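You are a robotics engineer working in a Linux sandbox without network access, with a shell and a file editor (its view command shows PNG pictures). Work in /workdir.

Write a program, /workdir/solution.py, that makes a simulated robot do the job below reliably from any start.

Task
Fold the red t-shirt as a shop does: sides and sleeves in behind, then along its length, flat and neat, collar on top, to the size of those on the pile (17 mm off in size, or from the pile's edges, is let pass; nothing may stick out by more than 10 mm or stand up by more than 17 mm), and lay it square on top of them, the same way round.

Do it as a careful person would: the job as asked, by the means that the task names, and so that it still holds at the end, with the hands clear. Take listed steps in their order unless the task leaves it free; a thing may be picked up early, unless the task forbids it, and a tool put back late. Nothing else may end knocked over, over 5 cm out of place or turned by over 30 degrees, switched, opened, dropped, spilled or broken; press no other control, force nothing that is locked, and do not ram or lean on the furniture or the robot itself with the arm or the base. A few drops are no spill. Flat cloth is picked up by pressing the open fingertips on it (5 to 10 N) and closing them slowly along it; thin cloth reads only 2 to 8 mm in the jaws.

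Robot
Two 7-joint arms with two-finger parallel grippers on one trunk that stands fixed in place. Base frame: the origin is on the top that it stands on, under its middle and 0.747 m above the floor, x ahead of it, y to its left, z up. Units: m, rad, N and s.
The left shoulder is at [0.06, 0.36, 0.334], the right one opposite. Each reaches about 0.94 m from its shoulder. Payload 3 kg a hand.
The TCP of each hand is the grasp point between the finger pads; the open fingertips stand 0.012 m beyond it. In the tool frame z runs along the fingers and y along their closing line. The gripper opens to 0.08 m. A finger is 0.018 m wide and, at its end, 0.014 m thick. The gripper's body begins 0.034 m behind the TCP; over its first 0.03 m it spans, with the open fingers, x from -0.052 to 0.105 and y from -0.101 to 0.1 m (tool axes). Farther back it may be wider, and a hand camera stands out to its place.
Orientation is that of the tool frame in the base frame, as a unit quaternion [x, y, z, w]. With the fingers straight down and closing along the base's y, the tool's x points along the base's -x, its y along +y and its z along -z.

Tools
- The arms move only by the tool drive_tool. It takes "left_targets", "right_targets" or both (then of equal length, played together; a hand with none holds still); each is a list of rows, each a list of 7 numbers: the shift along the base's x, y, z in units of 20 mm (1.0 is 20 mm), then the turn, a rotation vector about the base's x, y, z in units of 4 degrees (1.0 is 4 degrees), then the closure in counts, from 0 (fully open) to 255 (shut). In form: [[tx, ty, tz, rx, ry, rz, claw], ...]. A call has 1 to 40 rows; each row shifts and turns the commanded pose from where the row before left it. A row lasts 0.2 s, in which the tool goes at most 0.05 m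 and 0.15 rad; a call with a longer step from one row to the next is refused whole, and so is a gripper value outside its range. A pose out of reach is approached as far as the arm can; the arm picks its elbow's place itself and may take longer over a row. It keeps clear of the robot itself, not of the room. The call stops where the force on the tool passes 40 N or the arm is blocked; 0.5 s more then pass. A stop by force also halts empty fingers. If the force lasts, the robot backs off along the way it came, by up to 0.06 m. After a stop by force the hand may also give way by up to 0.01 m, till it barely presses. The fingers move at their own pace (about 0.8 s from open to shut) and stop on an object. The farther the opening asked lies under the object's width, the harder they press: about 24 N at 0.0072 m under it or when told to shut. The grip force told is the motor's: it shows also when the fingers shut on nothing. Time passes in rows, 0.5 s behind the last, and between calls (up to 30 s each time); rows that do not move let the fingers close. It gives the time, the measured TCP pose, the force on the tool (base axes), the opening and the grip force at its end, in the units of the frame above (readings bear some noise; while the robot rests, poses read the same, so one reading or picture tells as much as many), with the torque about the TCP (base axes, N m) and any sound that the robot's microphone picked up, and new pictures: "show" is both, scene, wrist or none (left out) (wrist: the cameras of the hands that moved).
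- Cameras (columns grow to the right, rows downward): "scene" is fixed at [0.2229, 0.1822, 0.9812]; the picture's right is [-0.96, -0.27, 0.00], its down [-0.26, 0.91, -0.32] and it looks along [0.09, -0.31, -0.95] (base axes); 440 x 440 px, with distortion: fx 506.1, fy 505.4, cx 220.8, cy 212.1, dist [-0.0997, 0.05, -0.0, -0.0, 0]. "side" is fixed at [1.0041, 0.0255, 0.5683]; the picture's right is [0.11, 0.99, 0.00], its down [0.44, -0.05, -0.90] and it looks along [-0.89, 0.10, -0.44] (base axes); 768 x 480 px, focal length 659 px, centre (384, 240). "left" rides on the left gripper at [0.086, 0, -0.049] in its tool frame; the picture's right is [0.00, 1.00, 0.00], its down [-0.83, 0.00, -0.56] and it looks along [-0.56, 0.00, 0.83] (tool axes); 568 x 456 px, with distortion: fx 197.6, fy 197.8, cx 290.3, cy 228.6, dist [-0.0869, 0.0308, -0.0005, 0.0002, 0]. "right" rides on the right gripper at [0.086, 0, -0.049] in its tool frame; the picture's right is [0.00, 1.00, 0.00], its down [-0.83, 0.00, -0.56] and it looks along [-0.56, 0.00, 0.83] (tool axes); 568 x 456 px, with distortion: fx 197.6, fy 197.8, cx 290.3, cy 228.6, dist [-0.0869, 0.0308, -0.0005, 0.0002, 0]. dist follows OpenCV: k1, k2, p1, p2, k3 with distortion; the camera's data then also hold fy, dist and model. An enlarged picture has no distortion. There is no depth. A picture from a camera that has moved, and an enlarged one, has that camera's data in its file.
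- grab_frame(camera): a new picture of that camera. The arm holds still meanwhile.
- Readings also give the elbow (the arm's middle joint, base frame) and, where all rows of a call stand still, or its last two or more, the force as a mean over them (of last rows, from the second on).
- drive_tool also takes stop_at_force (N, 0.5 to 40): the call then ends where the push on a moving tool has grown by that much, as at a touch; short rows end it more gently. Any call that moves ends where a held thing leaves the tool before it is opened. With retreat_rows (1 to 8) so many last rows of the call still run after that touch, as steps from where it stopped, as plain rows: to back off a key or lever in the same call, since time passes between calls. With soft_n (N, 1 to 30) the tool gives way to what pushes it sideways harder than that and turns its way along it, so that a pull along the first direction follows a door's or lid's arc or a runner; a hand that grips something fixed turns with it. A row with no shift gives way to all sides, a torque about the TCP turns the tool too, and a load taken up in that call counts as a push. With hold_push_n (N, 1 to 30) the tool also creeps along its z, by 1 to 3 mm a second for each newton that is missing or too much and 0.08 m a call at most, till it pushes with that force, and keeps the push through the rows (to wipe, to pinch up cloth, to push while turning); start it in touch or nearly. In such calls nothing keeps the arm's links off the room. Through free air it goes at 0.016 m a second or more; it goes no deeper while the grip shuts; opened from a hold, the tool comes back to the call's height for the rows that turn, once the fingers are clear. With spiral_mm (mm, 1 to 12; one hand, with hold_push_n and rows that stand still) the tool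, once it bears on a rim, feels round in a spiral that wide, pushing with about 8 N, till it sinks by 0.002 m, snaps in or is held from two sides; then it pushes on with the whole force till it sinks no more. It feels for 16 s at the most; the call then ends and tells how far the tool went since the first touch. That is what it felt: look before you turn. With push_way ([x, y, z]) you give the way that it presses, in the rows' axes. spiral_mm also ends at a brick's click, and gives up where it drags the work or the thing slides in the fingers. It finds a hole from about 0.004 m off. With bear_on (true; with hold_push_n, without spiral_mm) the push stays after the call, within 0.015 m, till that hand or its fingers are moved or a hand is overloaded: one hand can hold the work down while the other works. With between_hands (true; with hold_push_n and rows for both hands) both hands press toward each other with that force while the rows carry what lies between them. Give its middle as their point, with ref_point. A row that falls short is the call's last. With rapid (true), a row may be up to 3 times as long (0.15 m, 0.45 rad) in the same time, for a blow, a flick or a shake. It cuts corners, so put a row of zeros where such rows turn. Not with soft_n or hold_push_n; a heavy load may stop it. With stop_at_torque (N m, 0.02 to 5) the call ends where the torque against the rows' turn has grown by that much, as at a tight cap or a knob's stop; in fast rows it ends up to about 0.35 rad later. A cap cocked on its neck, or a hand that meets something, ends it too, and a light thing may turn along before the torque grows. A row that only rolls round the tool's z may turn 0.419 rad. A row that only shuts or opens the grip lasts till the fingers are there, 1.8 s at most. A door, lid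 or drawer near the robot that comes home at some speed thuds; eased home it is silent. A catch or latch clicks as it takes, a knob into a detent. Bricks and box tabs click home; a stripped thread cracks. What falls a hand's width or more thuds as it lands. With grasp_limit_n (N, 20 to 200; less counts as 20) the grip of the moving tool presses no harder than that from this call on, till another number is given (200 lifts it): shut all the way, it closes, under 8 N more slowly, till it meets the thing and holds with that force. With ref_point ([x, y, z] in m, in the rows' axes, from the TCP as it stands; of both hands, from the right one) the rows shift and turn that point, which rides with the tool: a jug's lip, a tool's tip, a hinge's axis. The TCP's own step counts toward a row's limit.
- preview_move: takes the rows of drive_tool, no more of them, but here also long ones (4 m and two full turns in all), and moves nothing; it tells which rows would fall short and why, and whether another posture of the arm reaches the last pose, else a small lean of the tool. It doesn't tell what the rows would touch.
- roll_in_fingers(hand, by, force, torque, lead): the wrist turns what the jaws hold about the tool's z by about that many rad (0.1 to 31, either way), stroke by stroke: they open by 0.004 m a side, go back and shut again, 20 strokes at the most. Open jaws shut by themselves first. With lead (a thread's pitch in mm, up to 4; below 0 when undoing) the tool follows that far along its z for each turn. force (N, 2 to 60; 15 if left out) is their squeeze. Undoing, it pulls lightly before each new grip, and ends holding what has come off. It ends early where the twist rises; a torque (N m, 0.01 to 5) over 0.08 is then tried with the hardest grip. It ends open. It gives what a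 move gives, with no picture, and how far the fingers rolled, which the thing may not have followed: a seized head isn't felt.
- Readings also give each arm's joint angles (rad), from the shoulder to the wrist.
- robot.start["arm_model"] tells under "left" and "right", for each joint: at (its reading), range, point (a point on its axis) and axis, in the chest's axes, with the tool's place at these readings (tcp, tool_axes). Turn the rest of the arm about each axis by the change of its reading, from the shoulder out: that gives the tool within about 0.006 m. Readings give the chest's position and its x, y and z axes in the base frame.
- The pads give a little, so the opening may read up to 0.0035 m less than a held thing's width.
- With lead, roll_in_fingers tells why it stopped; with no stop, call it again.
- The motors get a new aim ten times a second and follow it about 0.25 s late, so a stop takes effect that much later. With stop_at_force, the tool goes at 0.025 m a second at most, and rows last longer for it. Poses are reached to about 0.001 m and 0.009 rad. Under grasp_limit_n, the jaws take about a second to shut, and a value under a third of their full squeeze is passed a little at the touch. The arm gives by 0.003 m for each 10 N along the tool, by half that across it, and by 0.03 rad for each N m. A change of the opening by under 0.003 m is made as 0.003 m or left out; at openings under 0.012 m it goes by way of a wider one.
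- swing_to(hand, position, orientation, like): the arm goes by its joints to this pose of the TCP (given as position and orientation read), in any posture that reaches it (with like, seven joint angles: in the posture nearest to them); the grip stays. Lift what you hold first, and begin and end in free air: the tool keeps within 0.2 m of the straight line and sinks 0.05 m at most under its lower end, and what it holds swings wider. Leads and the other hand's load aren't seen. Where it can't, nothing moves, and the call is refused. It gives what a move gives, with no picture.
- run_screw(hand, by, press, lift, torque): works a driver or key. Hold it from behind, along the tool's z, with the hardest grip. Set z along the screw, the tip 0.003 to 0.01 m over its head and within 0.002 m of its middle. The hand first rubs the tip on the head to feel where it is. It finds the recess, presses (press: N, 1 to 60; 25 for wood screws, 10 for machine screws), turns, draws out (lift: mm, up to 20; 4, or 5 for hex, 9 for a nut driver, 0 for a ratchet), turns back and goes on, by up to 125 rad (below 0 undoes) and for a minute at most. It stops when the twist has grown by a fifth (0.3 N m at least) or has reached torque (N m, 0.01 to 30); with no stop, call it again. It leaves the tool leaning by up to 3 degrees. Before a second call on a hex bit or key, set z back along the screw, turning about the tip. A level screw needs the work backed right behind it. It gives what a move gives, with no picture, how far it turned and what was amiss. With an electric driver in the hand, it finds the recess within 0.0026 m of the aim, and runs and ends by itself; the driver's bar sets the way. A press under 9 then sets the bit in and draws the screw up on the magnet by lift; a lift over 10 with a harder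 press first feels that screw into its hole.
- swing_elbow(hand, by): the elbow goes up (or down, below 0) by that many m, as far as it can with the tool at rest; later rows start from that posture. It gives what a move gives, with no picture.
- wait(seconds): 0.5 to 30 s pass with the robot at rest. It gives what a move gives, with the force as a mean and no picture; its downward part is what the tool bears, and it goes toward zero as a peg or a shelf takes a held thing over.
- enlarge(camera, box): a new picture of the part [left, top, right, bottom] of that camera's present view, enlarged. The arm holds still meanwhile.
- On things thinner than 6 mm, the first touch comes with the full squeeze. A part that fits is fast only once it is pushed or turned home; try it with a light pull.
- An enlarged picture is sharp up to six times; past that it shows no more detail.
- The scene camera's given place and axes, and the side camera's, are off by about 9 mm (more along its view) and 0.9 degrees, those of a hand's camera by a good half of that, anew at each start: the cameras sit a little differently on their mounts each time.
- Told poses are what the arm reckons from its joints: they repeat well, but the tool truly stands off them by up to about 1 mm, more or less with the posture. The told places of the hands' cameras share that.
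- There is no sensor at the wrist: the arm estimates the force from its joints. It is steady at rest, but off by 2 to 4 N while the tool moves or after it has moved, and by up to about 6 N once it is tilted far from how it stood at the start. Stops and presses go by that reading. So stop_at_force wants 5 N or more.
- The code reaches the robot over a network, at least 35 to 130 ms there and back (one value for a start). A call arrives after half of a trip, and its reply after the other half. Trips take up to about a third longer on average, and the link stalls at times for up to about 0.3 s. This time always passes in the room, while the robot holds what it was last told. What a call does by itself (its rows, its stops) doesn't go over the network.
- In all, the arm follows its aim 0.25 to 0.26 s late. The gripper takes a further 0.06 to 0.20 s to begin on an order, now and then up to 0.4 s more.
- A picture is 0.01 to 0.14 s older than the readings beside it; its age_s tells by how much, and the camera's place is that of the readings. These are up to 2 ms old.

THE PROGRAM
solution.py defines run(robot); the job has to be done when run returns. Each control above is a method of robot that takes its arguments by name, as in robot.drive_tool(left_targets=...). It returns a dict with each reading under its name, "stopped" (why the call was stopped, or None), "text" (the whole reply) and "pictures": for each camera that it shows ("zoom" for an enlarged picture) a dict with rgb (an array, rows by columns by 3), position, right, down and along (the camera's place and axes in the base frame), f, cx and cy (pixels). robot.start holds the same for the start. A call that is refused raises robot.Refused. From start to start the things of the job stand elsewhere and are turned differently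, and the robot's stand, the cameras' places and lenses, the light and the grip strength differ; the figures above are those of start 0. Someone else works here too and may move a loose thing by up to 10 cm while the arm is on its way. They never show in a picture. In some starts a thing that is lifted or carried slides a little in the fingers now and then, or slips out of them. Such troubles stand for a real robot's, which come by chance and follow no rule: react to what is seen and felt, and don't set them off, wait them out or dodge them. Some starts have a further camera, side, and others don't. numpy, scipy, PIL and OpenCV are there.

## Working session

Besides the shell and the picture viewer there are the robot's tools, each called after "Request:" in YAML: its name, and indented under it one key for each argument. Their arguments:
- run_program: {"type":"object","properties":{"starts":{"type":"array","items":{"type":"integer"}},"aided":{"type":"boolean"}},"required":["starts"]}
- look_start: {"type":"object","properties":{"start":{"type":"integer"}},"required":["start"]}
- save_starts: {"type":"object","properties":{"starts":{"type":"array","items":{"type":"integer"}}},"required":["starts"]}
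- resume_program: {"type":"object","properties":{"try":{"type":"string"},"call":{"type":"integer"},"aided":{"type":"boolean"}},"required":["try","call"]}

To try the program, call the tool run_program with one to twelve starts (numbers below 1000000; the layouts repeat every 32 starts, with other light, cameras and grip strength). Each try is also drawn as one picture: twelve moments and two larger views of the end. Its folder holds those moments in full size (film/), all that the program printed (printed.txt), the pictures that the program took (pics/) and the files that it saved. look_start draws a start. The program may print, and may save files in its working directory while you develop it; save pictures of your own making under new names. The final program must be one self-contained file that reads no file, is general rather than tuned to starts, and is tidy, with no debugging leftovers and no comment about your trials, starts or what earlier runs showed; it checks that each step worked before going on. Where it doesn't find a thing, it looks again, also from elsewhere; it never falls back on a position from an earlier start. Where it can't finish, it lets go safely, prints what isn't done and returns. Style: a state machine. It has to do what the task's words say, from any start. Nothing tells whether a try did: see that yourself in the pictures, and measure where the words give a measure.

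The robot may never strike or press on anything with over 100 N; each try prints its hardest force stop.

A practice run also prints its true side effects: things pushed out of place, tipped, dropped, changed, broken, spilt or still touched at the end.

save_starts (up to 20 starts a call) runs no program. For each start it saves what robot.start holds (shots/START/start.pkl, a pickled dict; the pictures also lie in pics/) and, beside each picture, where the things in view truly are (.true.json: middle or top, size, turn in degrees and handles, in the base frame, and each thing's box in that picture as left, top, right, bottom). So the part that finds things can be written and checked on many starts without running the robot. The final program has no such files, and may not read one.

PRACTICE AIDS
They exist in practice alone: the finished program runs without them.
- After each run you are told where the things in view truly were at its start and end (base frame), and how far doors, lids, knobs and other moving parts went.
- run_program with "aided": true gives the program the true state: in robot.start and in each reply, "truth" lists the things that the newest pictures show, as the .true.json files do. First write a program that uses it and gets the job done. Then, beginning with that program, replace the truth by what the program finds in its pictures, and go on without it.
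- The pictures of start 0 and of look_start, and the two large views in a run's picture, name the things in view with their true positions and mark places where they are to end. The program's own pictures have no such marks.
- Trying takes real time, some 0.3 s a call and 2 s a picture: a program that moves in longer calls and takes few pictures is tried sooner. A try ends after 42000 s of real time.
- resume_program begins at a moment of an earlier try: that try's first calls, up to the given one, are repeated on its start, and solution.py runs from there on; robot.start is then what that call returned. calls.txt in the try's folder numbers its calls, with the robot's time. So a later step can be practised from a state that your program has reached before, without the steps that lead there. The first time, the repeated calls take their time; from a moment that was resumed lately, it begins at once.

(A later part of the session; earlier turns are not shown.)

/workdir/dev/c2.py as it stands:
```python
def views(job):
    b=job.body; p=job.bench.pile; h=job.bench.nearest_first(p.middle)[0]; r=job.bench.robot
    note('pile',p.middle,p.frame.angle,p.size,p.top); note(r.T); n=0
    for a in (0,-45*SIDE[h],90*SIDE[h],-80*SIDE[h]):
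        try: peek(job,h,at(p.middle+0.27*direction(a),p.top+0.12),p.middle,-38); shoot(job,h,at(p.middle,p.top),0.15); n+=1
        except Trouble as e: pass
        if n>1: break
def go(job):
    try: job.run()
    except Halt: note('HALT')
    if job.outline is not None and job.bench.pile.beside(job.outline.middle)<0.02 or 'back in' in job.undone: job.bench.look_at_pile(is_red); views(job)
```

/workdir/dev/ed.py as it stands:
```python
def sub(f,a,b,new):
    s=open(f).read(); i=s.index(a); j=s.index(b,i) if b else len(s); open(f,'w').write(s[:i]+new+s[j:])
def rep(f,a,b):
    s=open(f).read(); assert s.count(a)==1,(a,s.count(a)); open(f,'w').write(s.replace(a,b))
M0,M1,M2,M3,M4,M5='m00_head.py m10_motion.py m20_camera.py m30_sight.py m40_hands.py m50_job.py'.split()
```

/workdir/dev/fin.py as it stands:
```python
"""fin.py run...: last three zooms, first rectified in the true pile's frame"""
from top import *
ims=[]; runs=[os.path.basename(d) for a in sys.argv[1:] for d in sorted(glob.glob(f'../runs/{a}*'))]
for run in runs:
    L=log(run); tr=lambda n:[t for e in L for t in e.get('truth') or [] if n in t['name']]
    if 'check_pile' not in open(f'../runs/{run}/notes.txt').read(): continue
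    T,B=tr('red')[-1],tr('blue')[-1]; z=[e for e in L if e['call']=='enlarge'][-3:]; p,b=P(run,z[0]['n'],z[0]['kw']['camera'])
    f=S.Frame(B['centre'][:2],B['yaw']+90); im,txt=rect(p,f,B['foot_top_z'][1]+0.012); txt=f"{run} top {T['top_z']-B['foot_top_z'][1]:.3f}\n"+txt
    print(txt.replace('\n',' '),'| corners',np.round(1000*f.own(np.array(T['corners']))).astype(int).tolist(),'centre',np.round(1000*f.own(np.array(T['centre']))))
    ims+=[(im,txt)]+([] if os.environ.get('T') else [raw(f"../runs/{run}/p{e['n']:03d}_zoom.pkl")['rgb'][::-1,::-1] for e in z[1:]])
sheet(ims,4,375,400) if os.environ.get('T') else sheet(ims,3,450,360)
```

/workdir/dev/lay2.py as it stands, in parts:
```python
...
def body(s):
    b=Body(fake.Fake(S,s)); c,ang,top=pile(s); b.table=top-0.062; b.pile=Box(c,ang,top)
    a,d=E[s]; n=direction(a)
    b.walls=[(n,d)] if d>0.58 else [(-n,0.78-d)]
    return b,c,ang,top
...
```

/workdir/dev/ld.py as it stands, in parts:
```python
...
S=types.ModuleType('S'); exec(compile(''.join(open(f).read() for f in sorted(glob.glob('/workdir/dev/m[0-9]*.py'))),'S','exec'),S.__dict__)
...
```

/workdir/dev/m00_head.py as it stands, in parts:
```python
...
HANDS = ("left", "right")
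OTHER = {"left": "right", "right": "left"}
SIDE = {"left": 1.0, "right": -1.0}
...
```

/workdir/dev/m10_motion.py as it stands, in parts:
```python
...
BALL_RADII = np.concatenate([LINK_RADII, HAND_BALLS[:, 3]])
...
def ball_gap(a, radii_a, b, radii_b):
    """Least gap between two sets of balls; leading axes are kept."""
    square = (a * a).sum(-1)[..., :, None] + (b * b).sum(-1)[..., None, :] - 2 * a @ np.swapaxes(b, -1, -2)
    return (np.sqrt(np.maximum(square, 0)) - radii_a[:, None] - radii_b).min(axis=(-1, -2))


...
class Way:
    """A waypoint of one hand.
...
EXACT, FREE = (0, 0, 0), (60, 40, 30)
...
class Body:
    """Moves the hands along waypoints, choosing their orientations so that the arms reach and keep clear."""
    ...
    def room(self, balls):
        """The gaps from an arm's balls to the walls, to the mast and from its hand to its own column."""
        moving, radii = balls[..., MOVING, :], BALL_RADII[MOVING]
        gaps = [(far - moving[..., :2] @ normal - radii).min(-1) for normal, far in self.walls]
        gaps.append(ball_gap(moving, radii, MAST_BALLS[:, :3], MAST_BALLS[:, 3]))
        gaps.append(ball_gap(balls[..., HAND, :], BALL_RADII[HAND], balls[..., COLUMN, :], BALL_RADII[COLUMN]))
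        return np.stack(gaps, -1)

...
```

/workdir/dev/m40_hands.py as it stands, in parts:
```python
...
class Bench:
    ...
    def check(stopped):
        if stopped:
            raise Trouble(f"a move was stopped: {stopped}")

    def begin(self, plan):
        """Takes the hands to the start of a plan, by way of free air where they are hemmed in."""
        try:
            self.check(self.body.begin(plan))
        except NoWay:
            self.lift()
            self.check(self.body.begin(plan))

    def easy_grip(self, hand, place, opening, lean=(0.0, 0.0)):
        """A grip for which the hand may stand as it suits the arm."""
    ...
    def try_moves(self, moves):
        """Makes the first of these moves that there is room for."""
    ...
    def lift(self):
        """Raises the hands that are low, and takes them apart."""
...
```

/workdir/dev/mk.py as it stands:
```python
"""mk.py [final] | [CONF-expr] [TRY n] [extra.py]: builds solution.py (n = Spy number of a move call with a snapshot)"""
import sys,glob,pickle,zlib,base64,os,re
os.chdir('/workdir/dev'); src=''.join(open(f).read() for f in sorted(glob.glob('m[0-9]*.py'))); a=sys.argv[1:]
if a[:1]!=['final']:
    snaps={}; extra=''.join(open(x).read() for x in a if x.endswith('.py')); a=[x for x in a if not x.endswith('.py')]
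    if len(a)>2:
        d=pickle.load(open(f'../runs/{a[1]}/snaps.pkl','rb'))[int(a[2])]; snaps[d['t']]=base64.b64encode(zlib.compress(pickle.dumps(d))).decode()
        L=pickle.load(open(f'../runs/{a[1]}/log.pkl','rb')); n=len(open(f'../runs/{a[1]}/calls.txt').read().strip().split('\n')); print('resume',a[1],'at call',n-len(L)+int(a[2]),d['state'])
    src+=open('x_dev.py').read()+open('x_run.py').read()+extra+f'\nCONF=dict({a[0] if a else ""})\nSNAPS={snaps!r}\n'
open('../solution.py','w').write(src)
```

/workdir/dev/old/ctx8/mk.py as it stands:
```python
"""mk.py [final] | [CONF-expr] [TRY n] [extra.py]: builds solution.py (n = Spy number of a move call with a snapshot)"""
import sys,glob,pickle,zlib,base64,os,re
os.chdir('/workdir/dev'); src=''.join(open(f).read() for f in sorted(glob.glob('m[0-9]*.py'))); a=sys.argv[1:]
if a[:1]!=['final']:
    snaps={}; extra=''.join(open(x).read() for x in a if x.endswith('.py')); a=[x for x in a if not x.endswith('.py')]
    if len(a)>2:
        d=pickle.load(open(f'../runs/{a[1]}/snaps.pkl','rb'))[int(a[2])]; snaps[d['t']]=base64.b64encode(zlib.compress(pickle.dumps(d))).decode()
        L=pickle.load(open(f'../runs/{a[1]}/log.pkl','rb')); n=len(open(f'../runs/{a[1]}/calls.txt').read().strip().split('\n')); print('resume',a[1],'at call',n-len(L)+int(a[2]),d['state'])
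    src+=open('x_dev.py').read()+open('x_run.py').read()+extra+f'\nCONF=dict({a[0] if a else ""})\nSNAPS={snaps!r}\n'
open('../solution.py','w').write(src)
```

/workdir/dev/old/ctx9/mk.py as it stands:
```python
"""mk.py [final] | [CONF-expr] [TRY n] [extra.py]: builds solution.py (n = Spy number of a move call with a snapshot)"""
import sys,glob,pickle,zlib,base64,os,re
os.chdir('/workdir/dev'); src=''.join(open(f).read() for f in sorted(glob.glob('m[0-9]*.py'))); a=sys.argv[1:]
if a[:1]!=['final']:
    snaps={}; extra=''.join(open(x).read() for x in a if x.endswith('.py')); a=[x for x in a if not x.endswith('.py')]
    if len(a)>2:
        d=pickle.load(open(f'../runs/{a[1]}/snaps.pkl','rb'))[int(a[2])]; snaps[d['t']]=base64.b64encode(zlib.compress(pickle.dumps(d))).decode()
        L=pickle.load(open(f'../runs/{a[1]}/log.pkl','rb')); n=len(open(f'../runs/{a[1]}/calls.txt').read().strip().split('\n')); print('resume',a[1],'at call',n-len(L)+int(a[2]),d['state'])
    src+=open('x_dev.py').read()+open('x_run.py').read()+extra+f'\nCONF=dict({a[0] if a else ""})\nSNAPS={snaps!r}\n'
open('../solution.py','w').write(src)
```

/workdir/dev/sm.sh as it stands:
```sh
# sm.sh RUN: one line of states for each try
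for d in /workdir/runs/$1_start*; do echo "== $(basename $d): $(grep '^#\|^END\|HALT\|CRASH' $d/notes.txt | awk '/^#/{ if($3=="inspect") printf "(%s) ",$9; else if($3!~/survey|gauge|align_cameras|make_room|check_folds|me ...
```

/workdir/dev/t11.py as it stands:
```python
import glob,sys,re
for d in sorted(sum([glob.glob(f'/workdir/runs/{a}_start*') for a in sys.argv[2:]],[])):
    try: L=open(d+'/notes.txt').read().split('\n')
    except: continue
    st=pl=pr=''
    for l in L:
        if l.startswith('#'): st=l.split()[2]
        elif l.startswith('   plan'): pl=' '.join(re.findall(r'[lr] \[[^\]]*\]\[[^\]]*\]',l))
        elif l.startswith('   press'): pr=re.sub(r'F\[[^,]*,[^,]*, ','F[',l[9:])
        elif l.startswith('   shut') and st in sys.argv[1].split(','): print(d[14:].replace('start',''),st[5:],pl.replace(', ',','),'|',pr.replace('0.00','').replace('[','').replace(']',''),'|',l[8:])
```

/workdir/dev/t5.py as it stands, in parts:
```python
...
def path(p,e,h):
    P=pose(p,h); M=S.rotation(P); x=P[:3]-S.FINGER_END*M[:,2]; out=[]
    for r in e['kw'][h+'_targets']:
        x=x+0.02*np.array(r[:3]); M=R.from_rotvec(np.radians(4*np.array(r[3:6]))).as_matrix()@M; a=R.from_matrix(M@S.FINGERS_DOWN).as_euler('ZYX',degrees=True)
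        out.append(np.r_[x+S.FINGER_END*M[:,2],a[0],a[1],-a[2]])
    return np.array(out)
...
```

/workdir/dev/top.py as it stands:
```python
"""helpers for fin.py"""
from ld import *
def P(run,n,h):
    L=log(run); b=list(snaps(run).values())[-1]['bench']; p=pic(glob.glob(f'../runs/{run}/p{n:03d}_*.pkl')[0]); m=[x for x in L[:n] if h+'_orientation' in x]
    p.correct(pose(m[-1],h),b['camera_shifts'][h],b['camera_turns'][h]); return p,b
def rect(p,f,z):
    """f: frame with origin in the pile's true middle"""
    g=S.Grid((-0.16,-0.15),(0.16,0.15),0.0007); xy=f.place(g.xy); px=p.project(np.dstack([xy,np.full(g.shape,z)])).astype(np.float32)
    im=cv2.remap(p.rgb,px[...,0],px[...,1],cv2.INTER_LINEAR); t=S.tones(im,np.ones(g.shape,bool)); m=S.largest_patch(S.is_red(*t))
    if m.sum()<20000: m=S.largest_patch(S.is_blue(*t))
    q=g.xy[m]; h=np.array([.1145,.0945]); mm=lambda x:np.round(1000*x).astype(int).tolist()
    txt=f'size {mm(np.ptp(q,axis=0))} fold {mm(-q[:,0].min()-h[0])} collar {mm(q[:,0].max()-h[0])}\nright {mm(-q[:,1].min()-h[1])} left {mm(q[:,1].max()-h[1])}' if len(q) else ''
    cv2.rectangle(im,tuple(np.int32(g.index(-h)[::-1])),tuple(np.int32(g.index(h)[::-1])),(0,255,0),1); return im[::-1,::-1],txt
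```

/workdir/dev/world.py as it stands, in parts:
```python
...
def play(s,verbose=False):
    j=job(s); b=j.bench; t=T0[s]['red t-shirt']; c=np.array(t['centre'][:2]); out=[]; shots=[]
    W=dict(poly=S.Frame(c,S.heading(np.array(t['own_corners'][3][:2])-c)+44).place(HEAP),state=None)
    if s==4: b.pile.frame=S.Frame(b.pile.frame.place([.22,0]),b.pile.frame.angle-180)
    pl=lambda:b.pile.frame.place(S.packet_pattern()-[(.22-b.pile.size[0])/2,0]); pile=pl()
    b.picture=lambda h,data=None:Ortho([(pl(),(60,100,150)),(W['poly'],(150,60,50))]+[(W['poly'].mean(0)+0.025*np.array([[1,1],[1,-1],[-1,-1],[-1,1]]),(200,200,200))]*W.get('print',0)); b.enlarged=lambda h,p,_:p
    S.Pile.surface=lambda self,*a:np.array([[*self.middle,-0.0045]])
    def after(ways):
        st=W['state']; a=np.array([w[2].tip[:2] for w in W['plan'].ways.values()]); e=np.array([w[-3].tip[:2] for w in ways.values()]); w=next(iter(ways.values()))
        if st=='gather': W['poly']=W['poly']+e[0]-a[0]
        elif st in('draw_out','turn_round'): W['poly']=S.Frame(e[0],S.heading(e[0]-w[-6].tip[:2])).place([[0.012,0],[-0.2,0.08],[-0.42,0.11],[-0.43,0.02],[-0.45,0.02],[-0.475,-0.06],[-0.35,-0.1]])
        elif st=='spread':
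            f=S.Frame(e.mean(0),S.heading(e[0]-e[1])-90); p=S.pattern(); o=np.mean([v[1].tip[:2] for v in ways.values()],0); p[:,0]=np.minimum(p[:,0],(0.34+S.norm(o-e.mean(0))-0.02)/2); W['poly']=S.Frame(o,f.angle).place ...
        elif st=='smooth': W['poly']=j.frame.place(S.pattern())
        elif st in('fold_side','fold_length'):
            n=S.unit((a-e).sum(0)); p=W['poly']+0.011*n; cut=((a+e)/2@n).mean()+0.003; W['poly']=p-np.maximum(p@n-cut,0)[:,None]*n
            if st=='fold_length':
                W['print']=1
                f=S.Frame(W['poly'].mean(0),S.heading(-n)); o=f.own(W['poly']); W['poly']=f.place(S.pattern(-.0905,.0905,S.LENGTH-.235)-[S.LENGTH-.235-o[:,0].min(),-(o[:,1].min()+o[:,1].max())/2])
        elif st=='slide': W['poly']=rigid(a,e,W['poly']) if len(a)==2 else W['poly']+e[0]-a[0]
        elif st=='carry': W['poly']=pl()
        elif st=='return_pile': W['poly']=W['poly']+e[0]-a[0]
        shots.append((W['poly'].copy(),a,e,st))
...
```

```bash
cd /workdir/dev; sed -i 's/S.Pile.surface=lambda self,\*a:np.array(\[\[\*self.middle,-0.0045\]\])/S.Pile.surface=lambda self,p,lo,hi:np.array([[*self.middle,-0.0045 if lo<0 or j.pats else 0.035]])/' world.py; cat > /tmp/w/d26.py <<'E'
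import sys; sys.path.insert(0,'/workdir/dev')
from world import *
sr=S.Body.swing_room
def swing_room(self,stances,order):
    g=sr(self,stances,order)
    if g<0.003:
        now=dict(self.now); o=[]
        for hand in order:
            balls = self.arms[hand].balls(np.linspace(now[hand].q, stances[hand].q, 14)[1:]); others = self.arms[S.OTHER[hand]].balls(now[S.OTHER[hand]].q)
            o+=[hand[0],np.round(now[hand].pose,2).tolist(),np.round(now[hand].q,1).tolist(),np.round(np.r_[self.room(balls).min(0), S.ball_gap(balls, S.BALL_RADII, others, S.BALL_RADII).min(),(balls[:, S.HAND, 2] - S.BALL_RADII[S.HAND]).min() - self.table - 0.05],2).tolist()]; now[hand]=stances[hand]
        LOG.append(o)
    return g
LOG=[]; S.Body.swing_room=swing_room
play(26)
for o in LOG[-12:-8]: print(*o)
E
export OMP_NUM_THREADS=1 OPENBLAS_NUM_THREADS=1; python3 world.py 24 & python3 /tmp/w/d26.py; wait;  sort -n /tmp/w/a0.txt /tmp/w/a1.txt | tail -9 | sed 's/draw_out/draw/g;s/fold_//g;s,/[0-9]*s,,g' | cut -c1-250
```

```text
24 draw_out 1 spread 10 smooth 5 18 slide (-10) 1 1 smooth 18 fold_side 5 5 fold_side 7 7 fold_length x 21 slide (-54) 1 1 fold_length 23 23 41/2s carry 41/2s pat
26 draw_out gather 0 draw_out 1 spread 4 smooth 26/3s 1 slide (-60) 1 1 smooth 1 fold_side 27/3s 27/3s fold_side x 21 slide (-42) 1 1 fold_side 29 29 fold_length x 57/5s 25 slide (-24) 0 0 fold_length 25 25 !!! not enough reach for the left arm near [0.43 0.19 0.21] rest view go begin begin rows
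l [0.43, 0.19, 0.2, -84.33, -18.26, -15.66] [1.1, -0.0, -0.9, 2.4, -2.6, -0.4, 1.5] [-0.13, 0.31, 0.25, 0.2, -0.02, 0.18] r [0.5, 0.08, 0.2, 132.37, -1.43, 7.42] [1.0, 0.3, -0.2, 2.0, 0.1, 0.7, -1.6] [-0.01, 0.14, 0.2, 0.38, 0.22, 0.18]
r [0.5, 0.08, 0.2, 132.37, -1.43, 7.42] [1.0, 0.3, -0.2, 2.0, 0.1, 0.7, -1.6] [-0.01, 0.14, 0.2, 0.38, 0.07, 0.18] l [0.43, 0.19, 0.2, -84.33, -18.26, -15.66] [1.1, -0.0, -0.9, 2.4, -2.6, -0.4, 1.5] [-0.13, 0.31, 0.25, 0.2, 0.38, 0.18]
l [0.43, 0.19, 0.2, -84.33, -18.26, -15.66] [1.1, -0.0, -0.9, 2.4, -2.6, -0.4, 1.5] [-0.13, 0.31, 0.25, 0.2, -0.02, 0.18] r [0.5, 0.08, 0.2, 132.37, -1.43, 7.42] [1.0, 0.3, -0.2, 2.0, 0.1, 0.7, -1.6] [-0.01, 0.14, 0.2, 0.38, 0.22, 0.18]
l [0.43, 0.19, 0.2, -84.33, -18.26, -15.66] [1.1, -0.0, -0.9, 2.4, -2.6, -0.4, 1.5] [-0.09, 0.28, 0.24, 0.18, -0.02, 0.17] r [0.5, 0.08, 0.2, 132.37, -1.43, 7.42] [1.0, 0.3, -0.2, 2.0, 0.1, 0.7, -1.6] [0.01, 0.11, 0.2, 0.29, 0.13, 0.17]
20 draw gather 0 draw 1 spread 6 smooth 3 16 slide (-25) 1 1 smooth 17 side 3 3 side 22 22 length x 10 slide (-30) 0 0 length 11 11 x x x x slide (-70) 2 2 x 14 slide (-65) 2 2 14 fetch_pile [0.16, 0.28] 1 14 carry 14 return_pile 2
21 draw gather 0 draw 1 spread 3 smooth 3 5 slide (35) 1 1 smooth 5 side 2 2 side 24 24 length 42 42 x 24 slide (70) 8 8 24 fetch_pile [0.22, 0.28] 1 24 carry 24 return_pile 1
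22 draw 1 spread 4 smooth 7 17 slide (10) 0 0 smooth 18 side 8 8 side x 5 slide (84) 1 1 side 5 5 length x 25 slide (18) 0 0 length 25 25 x 38 slide (-70) 6 6 36 carry 36
23 draw 1 spread 4 smooth 7 9 slide (15) 0 0 smooth 10 side 4 4 side x 5 slide (84) 3 3 side 5 5 length x 31 slide (12) 0 0 length 42 42 x 17 slide (-70) 7 7 17 fetch_pile [0.02, -0.22] 0 17 carry 17 return_pile 0
24 draw 1 spread 10 smooth 5 18 slide (-10) 1 1 smooth 17 side 5 5 side 7 7 length x 21 slide (-54) 1 1 length 23 23 41 carry 41
25 draw 1 spread 4 smooth 5 18 slide (-10) 1 1 smooth 17 side 5 5 side 7 7 length x 22 slide (-54) 1 1 length 24 24 37 carry 37
26 draw gather 0 draw 1 spread 4 smooth 26 2 slide (-60) 1 1 smooth 2 side 27 27 side x 21 slide (-42) 1 1 side 29 29 length x 57 25 slide (-24) 0 0 length 25 25 !!! not enough reach for the left arm near [0.43 0.19 0.21] rest view go begin begin row
28 0 room[0.43, 0.43] draw 2 spread 4 smooth 16 3 slide (-30) 0 0 smooth 3 side 17 17 side x 5 slide (-72) 1 1 side 5 5 length x 61 23 slide (-6) 0 0 length 24 24 63 11 slide (70) 9 9 11 carry 11 return_pile 0
30 draw 2 spread 12 smooth 16 10 slide (-25) 2 2 smooth 10 side 19 19 side x 5 slide (-72) 1 1 side 5 5 length x 23 slide (0) 0 0 length 22 22 60 11 slide (70) 6 6 11 carry 11
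```

```bash
cd /workdir/dev; kill -- -$(cat /tmp/bash_jobs.1000/fb068d6df010/pid) 2>/dev/null; cat > /tmp/w/p6.py <<'E'
import sys; sys.path.insert(0,'/workdir/dev')
from ed import *
rep(M4,'''        try:
            self.check(self.body.begin(plan))
        except NoWay:
            self.lift()
            self.check(self.body.begin(plan))
''','''        for escape in (self.lift, self.withdraw):
            with contextlib.suppress(NoWay):
                return self.check(self.body.begin(plan))
            escape()
        return self.check(self.body.begin(plan))
''')
open(M4,'a').write('''
    def withdraw(self):
        """Takes each hand toward a place in front of its own shoulder, in the posture that the arm has."""
        for hand in HANDS:
            tip, home = self.body.tip(hand), np.array([0.36, 0.42 * SIDE[hand], 0.38])
            self.try_moves({hand: [Way(tip + share * (home - tip), give=FREE)]} for share in (1.0, 0.6, 0.3))
''')
E
python3 /tmp/w/p6.py; export OMP_NUM_THREADS=1 OPENBLAS_NUM_THREADS=1; python3 world.py 26 | cut -c150-400; python3 mk.py "go=go,most=dict(make_room=1,inspect=13,recover=4)" c2.py; (sleep 300; D=check_packet nice python3 world.py 15 17 > /tmp/w/b.txt 2>&1) > /dev/null 2>&1 &
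```

```text
 fold_length x 57/5s 25 slide (-24) 0 0 fold_length 25 25 48/6s fetch_pile [0.18, 0.24] 1 48/6s carry 48/6s pat return_pile 1
```

Request:
run_program:
  starts: [192,194,196,200,205,211]
  aided: true

```text
start 192: the program ran to its end; ended at 512 s after 372 calls; force stops 0; side effects: none; picture: runs/074_start192/film.png
truly, at the start (base frame, m): red t-shirt middle [0.292, 0.045, 0.014], its own corners (two of the hem, then the upper outer ends) [[0.328, 0.087, -0.004], [0.291, 0.038, -0.006], [0.236, 0.087, -0.006], [0.38, -0.041, -0.006]], the middle of its top edge [0.265, -0.006, -0.005], 22% lying open; folded blue t-shirt middle [0.279, 0.497, 0.045], turned 71.0 degrees; folded green t-shirt middle [0.275, 0.494, 0.003], turned 70.0 degrees
truly, at the end (base frame, m): red t-shirt middle [0.284, 0.491, 0.066], its own corners (two of the hem, then the upper outer ends) [[0.241, 0.488, 0.064], [0.228, 0.517, 0.067], [0.22, 0.452, 0.072], [0.211, 0.488, 0.06]], the middle of its top edge [0.171, 0.547, 0.056], 29% lying open; folded blue t-shirt middle [0.279, 0.497, 0.045], turned 71.0 degrees; folded yellow t-shirt middle [0.271, 0.503, 0.023], turned 72.0 degrees; folded green t-shirt middle [0.275, 0.494, 0.003], turned 70.0 degrees
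fold_length: a pinch took no cloth
edges beyond those of the pile: [[-8, 14], [5, 2]] mm, standing up: 24 mm
edges beyond those of the pile: [[1, 14], [5, 2]] mm, standing up: 15 mm
edges beyond those of the pile: [[3, 17], [5, 2]] mm, standing up: 12 mm
edges beyond those of the pile: [[3, 16], [5, 2]] mm, standing up: 10 mm
check_pile: the t-shirt does not lie flat and square on the pile

start 194: the program ran to its end; ended at 584 s after 400 calls; force stops 3, the hardest at 49 N; side effects: none; picture: runs/074_start194/film.png
truly, at the start (base frame, m): red t-shirt middle [0.213, -0.05, 0.017], its own corners (two of the hem, then the upper outer ends) [[0.266, -0.033, -0.002], [0.209, -0.056, -0.003], [0.188, 0.015, -0.004], [0.244, -0.17, -0.004]], the middle of its top edge [0.164, -0.08, -0.003], 22% lying open; folded blue t-shirt middle [0.4, 0.418, 0.047], turned 72.0 degrees; folded yellow t-shirt middle [0.391, 0.425, 0.026], turned 73.0 degrees; folded green t-shirt middle [0.396, 0.419, 0.005], turned 70.0 degrees
truly, at the end (base frame, m): red t-shirt middle [0.406, 0.427, 0.069], its own corners (two of the hem, then the upper outer ends) [[0.337, 0.396, 0.066], [0.364, 0.502, 0.063], [0.359, 0.462, 0.065], [0.378, 0.479, 0.072]], the middle of its top edge [0.308, 0.46, 0.059], 28% lying open; folded blue t-shirt middle [0.4, 0.417, 0.047], turned 72.0 degrees; folded yellow t-shirt middle [0.391, 0.425, 0.026], turned 73.0 degrees; folded green t-shirt middle [0.396, 0.419, 0.005], turned 70.0 degrees
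smooth: a move was stopped: stopped in row 2 (left hand): the force on the tool passed its limit at 47 N (the readings are from after the stop); the commanded pose is now the measured one
fold_length: a pinch took no cloth
edges beyond those of the pile: [[-15, 7], [28, -2]] mm, standing up: 20 mm
edges beyond those of the pile: [[-10, 8], [27, 0]] mm, standing up: 19 mm
edges beyond those of the pile: [[-5, 12], [29, 0]] mm, standing up: 12 mm
edges beyond those of the pile: [[-4, 13], [29, 0]] mm, standing up: 10 mm
check_pile: the t-shirt does not lie flat and square on the pile

start 196: the program ran to its end; ended at 643 s after 476 calls; force stops 0; side effects: none; picture: runs/074_start196/film.png
truly, at the start (base frame, m): red t-shirt middle [0.212, -0.065, 0.018], its own corners (two of the hem, then the upper outer ends) [[0.169, -0.1, -0.001], [0.215, -0.058, -0.002], [0.259, -0.117, -0.002], [0.142, 0.036, -0.002]], the middle of its top edge [0.248, -0.02, -0.002], 22% lying open; folded blue t-shirt middle [0.342, -0.422, 0.048], turned -82.0 degrees; folded yellow t-shirt middle [0.353, -0.425, 0.027], turned -81.0 degrees; folded green t-shirt middle [0.347, -0.423, 0.007], turned -84.0 degrees
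truly, at the end (base frame, m): red t-shirt middle [0.345, -0.417, 0.071], its own corners (two of the hem, then the upper outer ends) [[0.42, -0.393, 0.079], [0.418, -0.404, 0.068], [0.398, -0.413, 0.068], [0.348, -0.443, 0.074]], the middle of its top edge [0.438, -0.383, 0.061], 26% lying open; folded blue t-shirt middle [0.351, -0.408, 0.048], turned -82.0 degrees; folded yellow t-shirt middle [0.361, -0.411, 0.027], turned -81.0 degrees; folded green t-shirt middle [0.354, -0.409, 0.007], turned -84.0 degrees
edges beyond those of the pile: [[-17, 3], [15, 4]] mm, standing up: 24 mm
edges beyond those of the pile: [[-10, 5], [13, -2]] mm, standing up: 15 mm
edges beyond those of the pile: [[-9, 6], [14, -1]] mm, standing up: 13 mm
edges beyond those of the pile: [[-8, 6], [15, -1]] mm, standing up: 12 mm
Done: the red t-shirt lies folded on the pile.

start 200: the program ran to its end; ended at 475 s after 329 calls; force stops 0; side effects: tee pile was pushed out of place; picture: runs/074_start200/film.png
truly, at the start (base frame, m): red t-shirt middle [0.248, 0.117, 0.021], its own corners (two of the hem, then the upper outer ends) [[0.303, 0.129, 0.002], [0.243, 0.112, 0.001], [0.229, 0.184, 0.001], [0.267, -0.005, 0.001]], the middle of its top edge [0.196, 0.092, 0.001], 22% lying open; folded blue t-shirt middle [0.229, 0.558, 0.051], turned 63.0 degrees; folded yellow t-shirt middle [0.223, 0.561, 0.03], turned 64.0 degrees; folded green t-shirt middle [0.226, 0.553, 0.01], turned 62.0 degrees
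truly, at the end (base frame, m): red t-shirt middle [0.416, 0.353, 0.075], its own corners (two of the hem, then the upper outer ends) [[0.366, 0.363, 0.075], [0.373, 0.385, 0.071], [0.376, 0.424, 0.069], [0.383, 0.427, 0.08]], the middle of its top edge [0.309, 0.396, 0.064], 27% lying open; folded blue t-shirt middle [0.412, 0.357, 0.051], turned 63.0 degrees; folded yellow t-shirt middle [0.404, 0.36, 0.03], turned 64.0 degrees; folded green t-shirt middle [0.407, 0.352, 0.01], turned 62.0 degrees
fold_side: a pinch took no cloth
fold_length: a pinch took no cloth
edges beyond those of the pile: [[-4, 17], [-4, 9]] mm, standing up: 21 mm
edges beyond those of the pile: [[2, 17], [-6, 8]] mm, standing up: 11 mm
check_pile: the t-shirt does not lie flat and square on the pile

start 205: the program ran to its end; ended at 261 s after 186 calls; force stops 3, the hardest at 54 N; side effects: none; picture: runs/074_start205/film.png
truly, at the start (base frame, m): red t-shirt middle [0.248, 0.168, 0.013], its own corners (two of the hem, then the upper outer ends) [[0.304, 0.17, -0.006], [0.242, 0.165, -0.008], [0.242, 0.238, -0.008], [0.244, 0.045, -0.008]], the middle of its top edge [0.192, 0.154, -0.007], 22% lying open; folded blue t-shirt middle [0.273, 0.456, 0.043], turned 66.0 degrees; folded yellow t-shirt middle [0.266, 0.459, 0.022], turned 67.0 degrees; folded green t-shirt middle [0.27, 0.45, 0.001], turned 65.0 degrees
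truly, at the end (base frame, m): red t-shirt middle [0.235, -0.018, 0.0], its own corners (two of the hem, then the upper outer ends) [[0.281, 0.181, 0.018], [0.333, 0.177, 0.01], [0.192, -0.101, 0.033], [0.254, -0.107, 0.015]], the middle of its top edge [0.207, -0.211, -0.007], 43% lying open; folded blue t-shirt middle [0.273, 0.456, 0.043], turned 66.0 degrees
fold_side: a pinch took no cloth
check_folds: a side fold is not straight

start 211: the program ran to its end; ended at 510 s after 350 calls; force stops 0; side effects: tee pile was pushed out of place; picture: runs/074_start211/film.png
truly, at the start (base frame, m): red t-shirt middle [0.194, -0.075, 0.022], its own corners (two of the hem, then the upper outer ends) [[0.143, -0.098, 0.003], [0.198, -0.069, 0.002], [0.226, -0.137, 0.001], [0.15, 0.041, 0.002]], the middle of its top edge [0.239, -0.039, 0.002], 22% lying open; folded blue t-shirt middle [0.212, -0.515, 0.052], turned -57.0 degrees; folded yellow t-shirt middle [0.222, -0.512, 0.031], turned -56.0 degrees; folded green t-shirt middle [0.214, -0.509, 0.01], turned -58.0 degrees
truly, at the end (base frame, m): red t-shirt middle [0.389, -0.362, 0.074], its own corners (two of the hem, then the upper outer ends) [[0.417, -0.319, 0.069], [0.455, -0.35, 0.066], [0.403, -0.296, 0.067], [0.454, -0.354, 0.073]], the middle of its top edge [0.498, -0.297, 0.064], 29% lying open; folded blue t-shirt middle [0.397, -0.351, 0.052], turned -57.0 degrees; folded yellow t-shirt middle [0.407, -0.348, 0.031], turned -55.0 degrees; folded green t-shirt middle [0.399, -0.345, 0.01], turned -58.0 degrees
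fold_length: a pinch took no cloth
edges beyond those of the pile: [[1, 16], [10, -1]] mm, standing up: 18 mm
edges beyond those of the pile: [[6, 17], [9, -2]] mm, standing up: 10 mm
check_pile: the t-shirt does not lie flat and square on the pile
```

```bash
cd /workdir/dev; sh sm.sh 074 | grep -v "edges beyond"; python3 fin.py 074 | cut -c1-200; python3 -c "
import cv2; a=cv2.imread('/workdir/v/a.png'); cv2.imwrite('/workdir/v/a.png',cv2.resize(a,None,fx=0.85,fy=0.85,interpolation=cv2.INTER_AREA))"
```

```text
== 074_start192: (0.22) draw:37 (0.44) spread:54 (0.74) spread:72 (0.72) smooth:91 slide:91 (0.72) smooth:104 (0.93) smooth:118 (0.94) side:132 side:148 length:165 slide:165 length:182 recover:196 length:202 check_packet:228 slide:231 check_packet:244 carry:246 check_pile:263 pat:271 check_pile:294 pat:301 check_pile:326 pat:333 check_pile:355 recover:362 HALT END t 511.7 w 3286 
      1 PRINT fold_length: a pinch took no cloth
      1 PRINT check_pile: the t-shirt does not lie flat and square on the pile
== 074_start194: (0.22) draw:37 (0.46) spread:55 (0.66) spread:74 draw:74 (0.43) spread:90 (0.74) smooth:108 slide:108 (0.68) smooth:122 recover:135 (0.79) side:139 side:154 slide:154 side:169 length:185 slide:185 length:203 recover:217 length:221 slide:221 length:238 check_packet:263 carry:266 check_pile:282 pat:290 check_pile:316 pat:323 check_pile:351 pat:358 check_pile:383 recover:390 HALT END t 583.8 w 3490 
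      1 PRINT smooth: a move was stopped: stopped in row 2 (left hand): the force on the tool passed its limit at 47 N (the readings are from after the stop);
      1 PRINT fold_length: a pinch took no cloth
      1 PRINT check_pile: the t-shirt does not lie flat and square on the pile
== 074_start196: (0.22) draw:37 gather:37 (0.21) draw:56 (0.42) spread:73 (0.56) spread:91 (0.62) smooth:108 slide:108 (0.64) smooth:122 (0.79) smooth:137 (0.8) smooth:153 (0.8) smooth:167 (0.89) smooth:183 (0.89) smooth:197 (0.9) side:211 smooth:226 side:241 length:256 check_packet:279 slide:282 check_packet:295 fetch_pile:297 check_packet:323 carry:326 check_pile:343 pat:352 check_pile:379 pat:386 check_pile:414 pat:421 check_pile:446 return_pile:453 END t 642.7 w 3857 
      1 PRINT Done: the red t-shirt lies folded on the pile.
== 074_start200: (0.22) draw:37 (0.41) spread:53 (0.71) smooth:71 slide:71 (0.71) smooth:85 (0.92) smooth:101 (0.94) side:115 side:131 recover:145 side:149 length:165 slide:165 length:182 recover:197 length:203 check_packet:228 fetch_pile:231 check_packet:257 carry:260 check_pile:278 pat:286 check_pile:312 recover:319 HALT END t 475.1 w 2857 
      1 PRINT fold_side: a pinch took no cloth
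      1 PRINT fold_length: a pinch took no cloth
      1 PRINT check_pile: the t-shirt does not lie flat and square on the pile
== 074_start205: (0.22) draw:37 (0.47) spread:53 (0.72) smooth:71 slide:71 (0.71) smooth:89 (0.81) side:104 side:118 slide:118 side:134 recover:146 side:150 slide:150 side:165 recover:181 HALT END t 261.1 w 1376 
      1 PRINT fold_side: a pinch took no cloth
      1 PRINT check_folds: a side fold is not straight
== 074_start211: (0.22) draw:37 gather:37 (0.23) draw:54 (0.38) spread:70 (0.7) spread:86 (0.73) smooth:104 slide:104 (0.73) smooth:117 (0.97) side:132 side:146 slide:146 side:161 length:177 slide:177 length:193 recover:205 length:209 check_packet:231 slide:234 check_packet:249 fetch_pile:251 check_packet:278 carry:281 check_pile:297 pat:305 check_pile:333 recover:340 HALT END t 510.1 w 3123 
      1 PRINT fold_length: a pinch took no cloth
      1 PRINT check_pile: the t-shirt does not lie flat and square on the pile
074_start192 top 0.030 size [237, 189] fold -1 collar 10 right 0 left 0 | corners [[111, -88], [106, 96], [-111, 79], [-111, -79]] centre [-7.  4.]
074_start194 top 0.030 size [229, 211] fold -8 collar 8 right 26 left -4 | corners [[102, -115], [98, 72], [-98, 82], [-101, -88]] centre [ -3. -11.]
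074_start196 top 0.035 size [214, 197] fold -8 collar -6 right 13 left -6 | corners [[89, -109], [83, 80], [-103, 85], [-99, -86]] centre [-7. -8.]
074_start200 top 0.031 size [238, 182] fold -2 collar 11 right -13 left 6 | corners [[119, -79], [104, 90], [-107, 77], [-100, -80]] centre [-5.  2.]
074_start211 top 0.031 size [243, 188] fold 3 collar 10 right 3 left -4 | corners [[-111, -86], [105, -87], [112, 77], [-114, 79]] centre [-13.  -5.]
```

View /workdir/v/a.png

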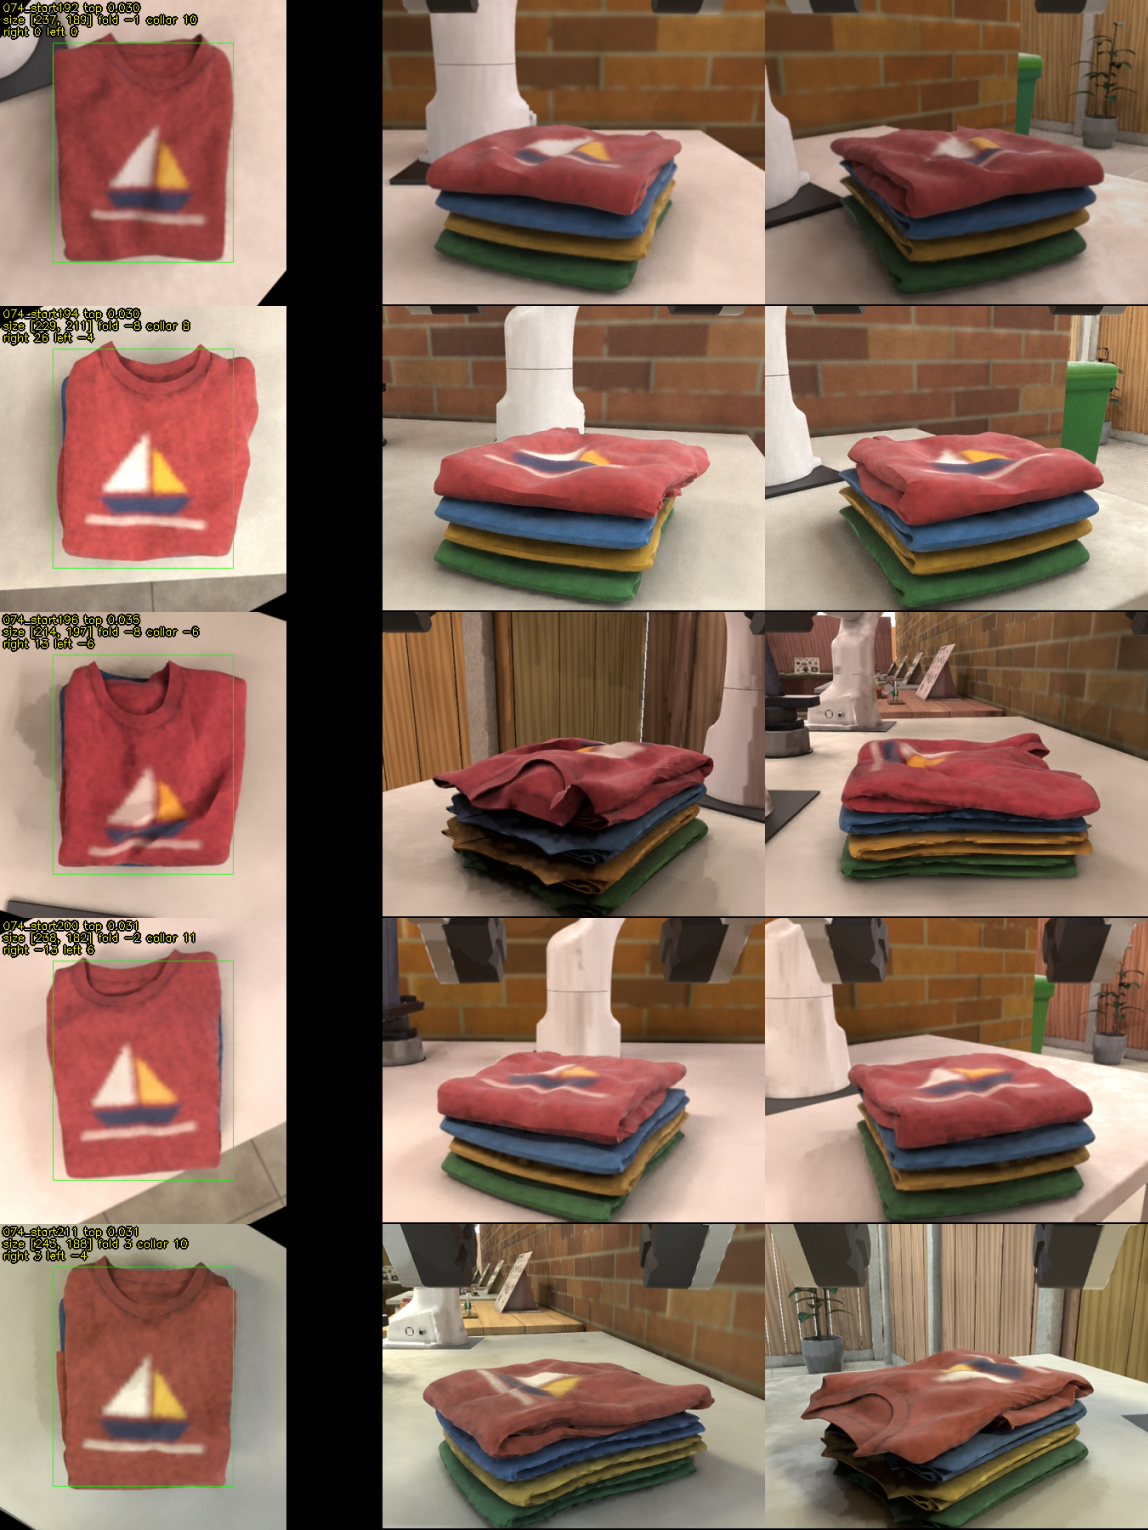

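```bash
cd /workdir/dev; python3 t11.py fold_side,fold_length 074; cat t7.py | head -20; python3 ov.py 5 074_start205:3,4,5,6,7,8,9,10,11 074_start194:7,8,9,10,11,12,13,14,15 074_start200:6,7
```

```text
074_192 side l [0.453,0.287][9,5] r [0.163,0.149][4,1] | l z16 y14 F2.8 r z26 y16 F6.7 | 0.003 0.003
074_192 side l [0.207,-0.124][15,-1] r [0.529,-0.169][9,0] | l z23 y11 F2.9 r z19 y21 F3.5 | 0.003 0.003
074_192 length l [0.513,0.173][183,-19] r [0.4,0.235][163,35] | l z48 y23 F4.2 r z39 y14 F3.2 | 0.0 0.004
074_192 length l [0.515,0.176][184,-19] r [0.401,0.242][166,34] | l z45 y20 F4.7 r z34 y30 F6.6 | 0.003 0.004
074_194 side l [0.139,0.132][-22,32] r [0.2,-0.16][77,24] | l z16 y02 F5.5 r z30 y20 F7.0 | 0.004 0.004
074_194 side l [0.45,0.188][61,-3] r [0.401,-0.132][58,5] | l z19 y15 F2.3 r z17 y17 F4.0 | 0.005 0.002
074_194 length l [0.174,-0.135][-31,-7] r [0.291,-0.196][162,-22] | l z29 y30 F6.9 r z39 y14 F5.4 | 0.0 0.002
074_194 length l [0.204,-0.136][-196,34] r [0.323,-0.196][155,-19] | l z40 y15 F5.1 r z29 y22 F10.6 | 0.002 0.004
074_196 side l [0.571,-0.1][33,9] r [0.283,-0.217][32,23] | l z53 y18 F4.0 r z21 y11 F4.4 | 0.006 0.004
074_196 side l [0.351,0.251][27,23] r [0.147,0.039][61,15] | l z21 y11 F4.4 r z18 y08 F5.1 | 0.003 0.003
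074_196 length l [0.457,0.163][-54,-8] r [0.549,0.053][134,-7] | l z45 y20 F6.0 r z43 y18 F4.3 | 0.003 0.003
074_200 side l [0.16,-0.089][-8,13] r [0.446,-0.236][-12,4] | l z14 y12 F0.8 r z20 y10 F2.2 | 0.004 0.005
074_200 side l [0.538,0.229][-10,1] r [0.215,0.192][-11,0] | l z20 y07 F3.0 r z22 y27 F4.6 | 0.001 0.002
074_200 side l [0.534,0.229][-100,0] r [0.216,0.194][-11,-1] | l z17 y07 F1.9 r z20 y24 F3.4 | 0.002 0.003
074_200 length l [0.408,-0.237][11,-18] r [0.511,-0.171][-9,34] | l z30 y30 F6.5 r z41 y16 F1.9 | 0.0 0.003
074_200 length l [0.403,-0.232][-165,35] r [0.514,-0.177][-184,-20] | l z34 y09 F5.8 r z44 y19 F2.6 | 0.002 0.004
074_205 side l [0.111,-0.158][3,21] r [0.347,-0.346][-24,24] | l z25 y15 F3.9 r z24 y14 F1.7 | 0.003 0.002
074_205 side l [0.409,0.144][-95,0] r [0.456,-0.176][81,13] | l z26 y16 F4.1 r z14 y16 F1.2 | 0.003 0.0
074_205 side l [0.418,0.151][-100,13] r [0.457,-0.159][170,-4] | l z24 y13 F4.9 r z21 y11 F2.6 | 0.003 0.003
074_211 side l [0.152,0.027][-39,21] r [0.318,-0.243][-11,22] | l z18 y08 F4.1 r z20 y10 F3.8 | 0.002 0.003
074_211 side l [0.45,0.239][-90,13] r [0.545,-0.055][68,-12] | l z20 y22 F2.2 r z17 y14 F4.9 | 0.004 0.003
074_211 length l [0.486,-0.121][59,34] r [0.374,-0.177][30,-4] | l z38 y13 F4.4 r z42 y17 F5.9 | 0.003 0.0
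074_211 length l [0.492,-0.12][60,32] r [0.376,-0.173][36,-5] | l z41 y16 F5.4 r z44 y19 F3.3 | 0.005 0.004
"""t7.py run...: strip and packet widths"""
from ov import *
ims=[]
for run in sys.argv[1:]:
    sn=snaps(run)
    for n,ps,b,T,grips in looks(run):
        if not T or not grips and T['lies_open']>0.3: continue
        k=min([k for k in sn if k>=n+8],default=None); J=sn[max(k for k in sn if k<=n)]['job']
        if len(J['edges'])<2: continue
        im,o=draw(ps,b,T,grips); strip=o.area>0.055; pat=S.pattern(-.087,.087) if strip else S.packet_pattern(S.FOLDED)
        f=o.fit(pat,J['frame'].angle+np.arange(-40,41,4)); f=S.Frame(f.origin,f.angle); own=f.own(o.points); xs=(.02,.1,.2,.3,.38) if strip else (.02,.07,.12,.17)
        print(run,n,'size',(1000*np.ptp(own,axis=0)).round(),[(round(1000*q.min()),round(1000*q.max())) for x in xs for q in [own[np.abs(own[:,0]-x)<.006,1]] if len(q)],'N',(1000*f.own(T['neck'])).round(),'top',round(T['top_z']-b['table'].height,3),'grips',[(1000*f.own(g[:2])).round().tolist() for g in grips])
        g=S.Grid((-0.03,-0.13),(0.47 if strip else 0.28,0.13),0.0008); xy=f.place(g.xy); p=min(ps,key=lambda p:S.norm(p.position[:2]-o.middle)); px=p.project(np.dstack([xy,np.full(g.shape,o.height+(0 if strip else .007))])).astype(np.float32)
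        im=cv2.remap(p.rgb,px[...,0],px[...,1],cv2.INTER_LINEAR)
        for P in grips:
            d=S.direction(P[3]+90)*0.018; cv2.line(im,*[tuple(np.int32(g.index(f.own(q))[::-1])) for q in(P[:2]-d,P[:2]+d)],(0,255,255),2)
        out=np.zeros((626,326,3),np.uint8); im=im[:626,:326]; out[:im.shape[0],:im.shape[1]]=im; ims.append((np.ascontiguousarray(out[::-1,::-1]),f'{run} {n}'))
sheet(ims,6,250,480)
```

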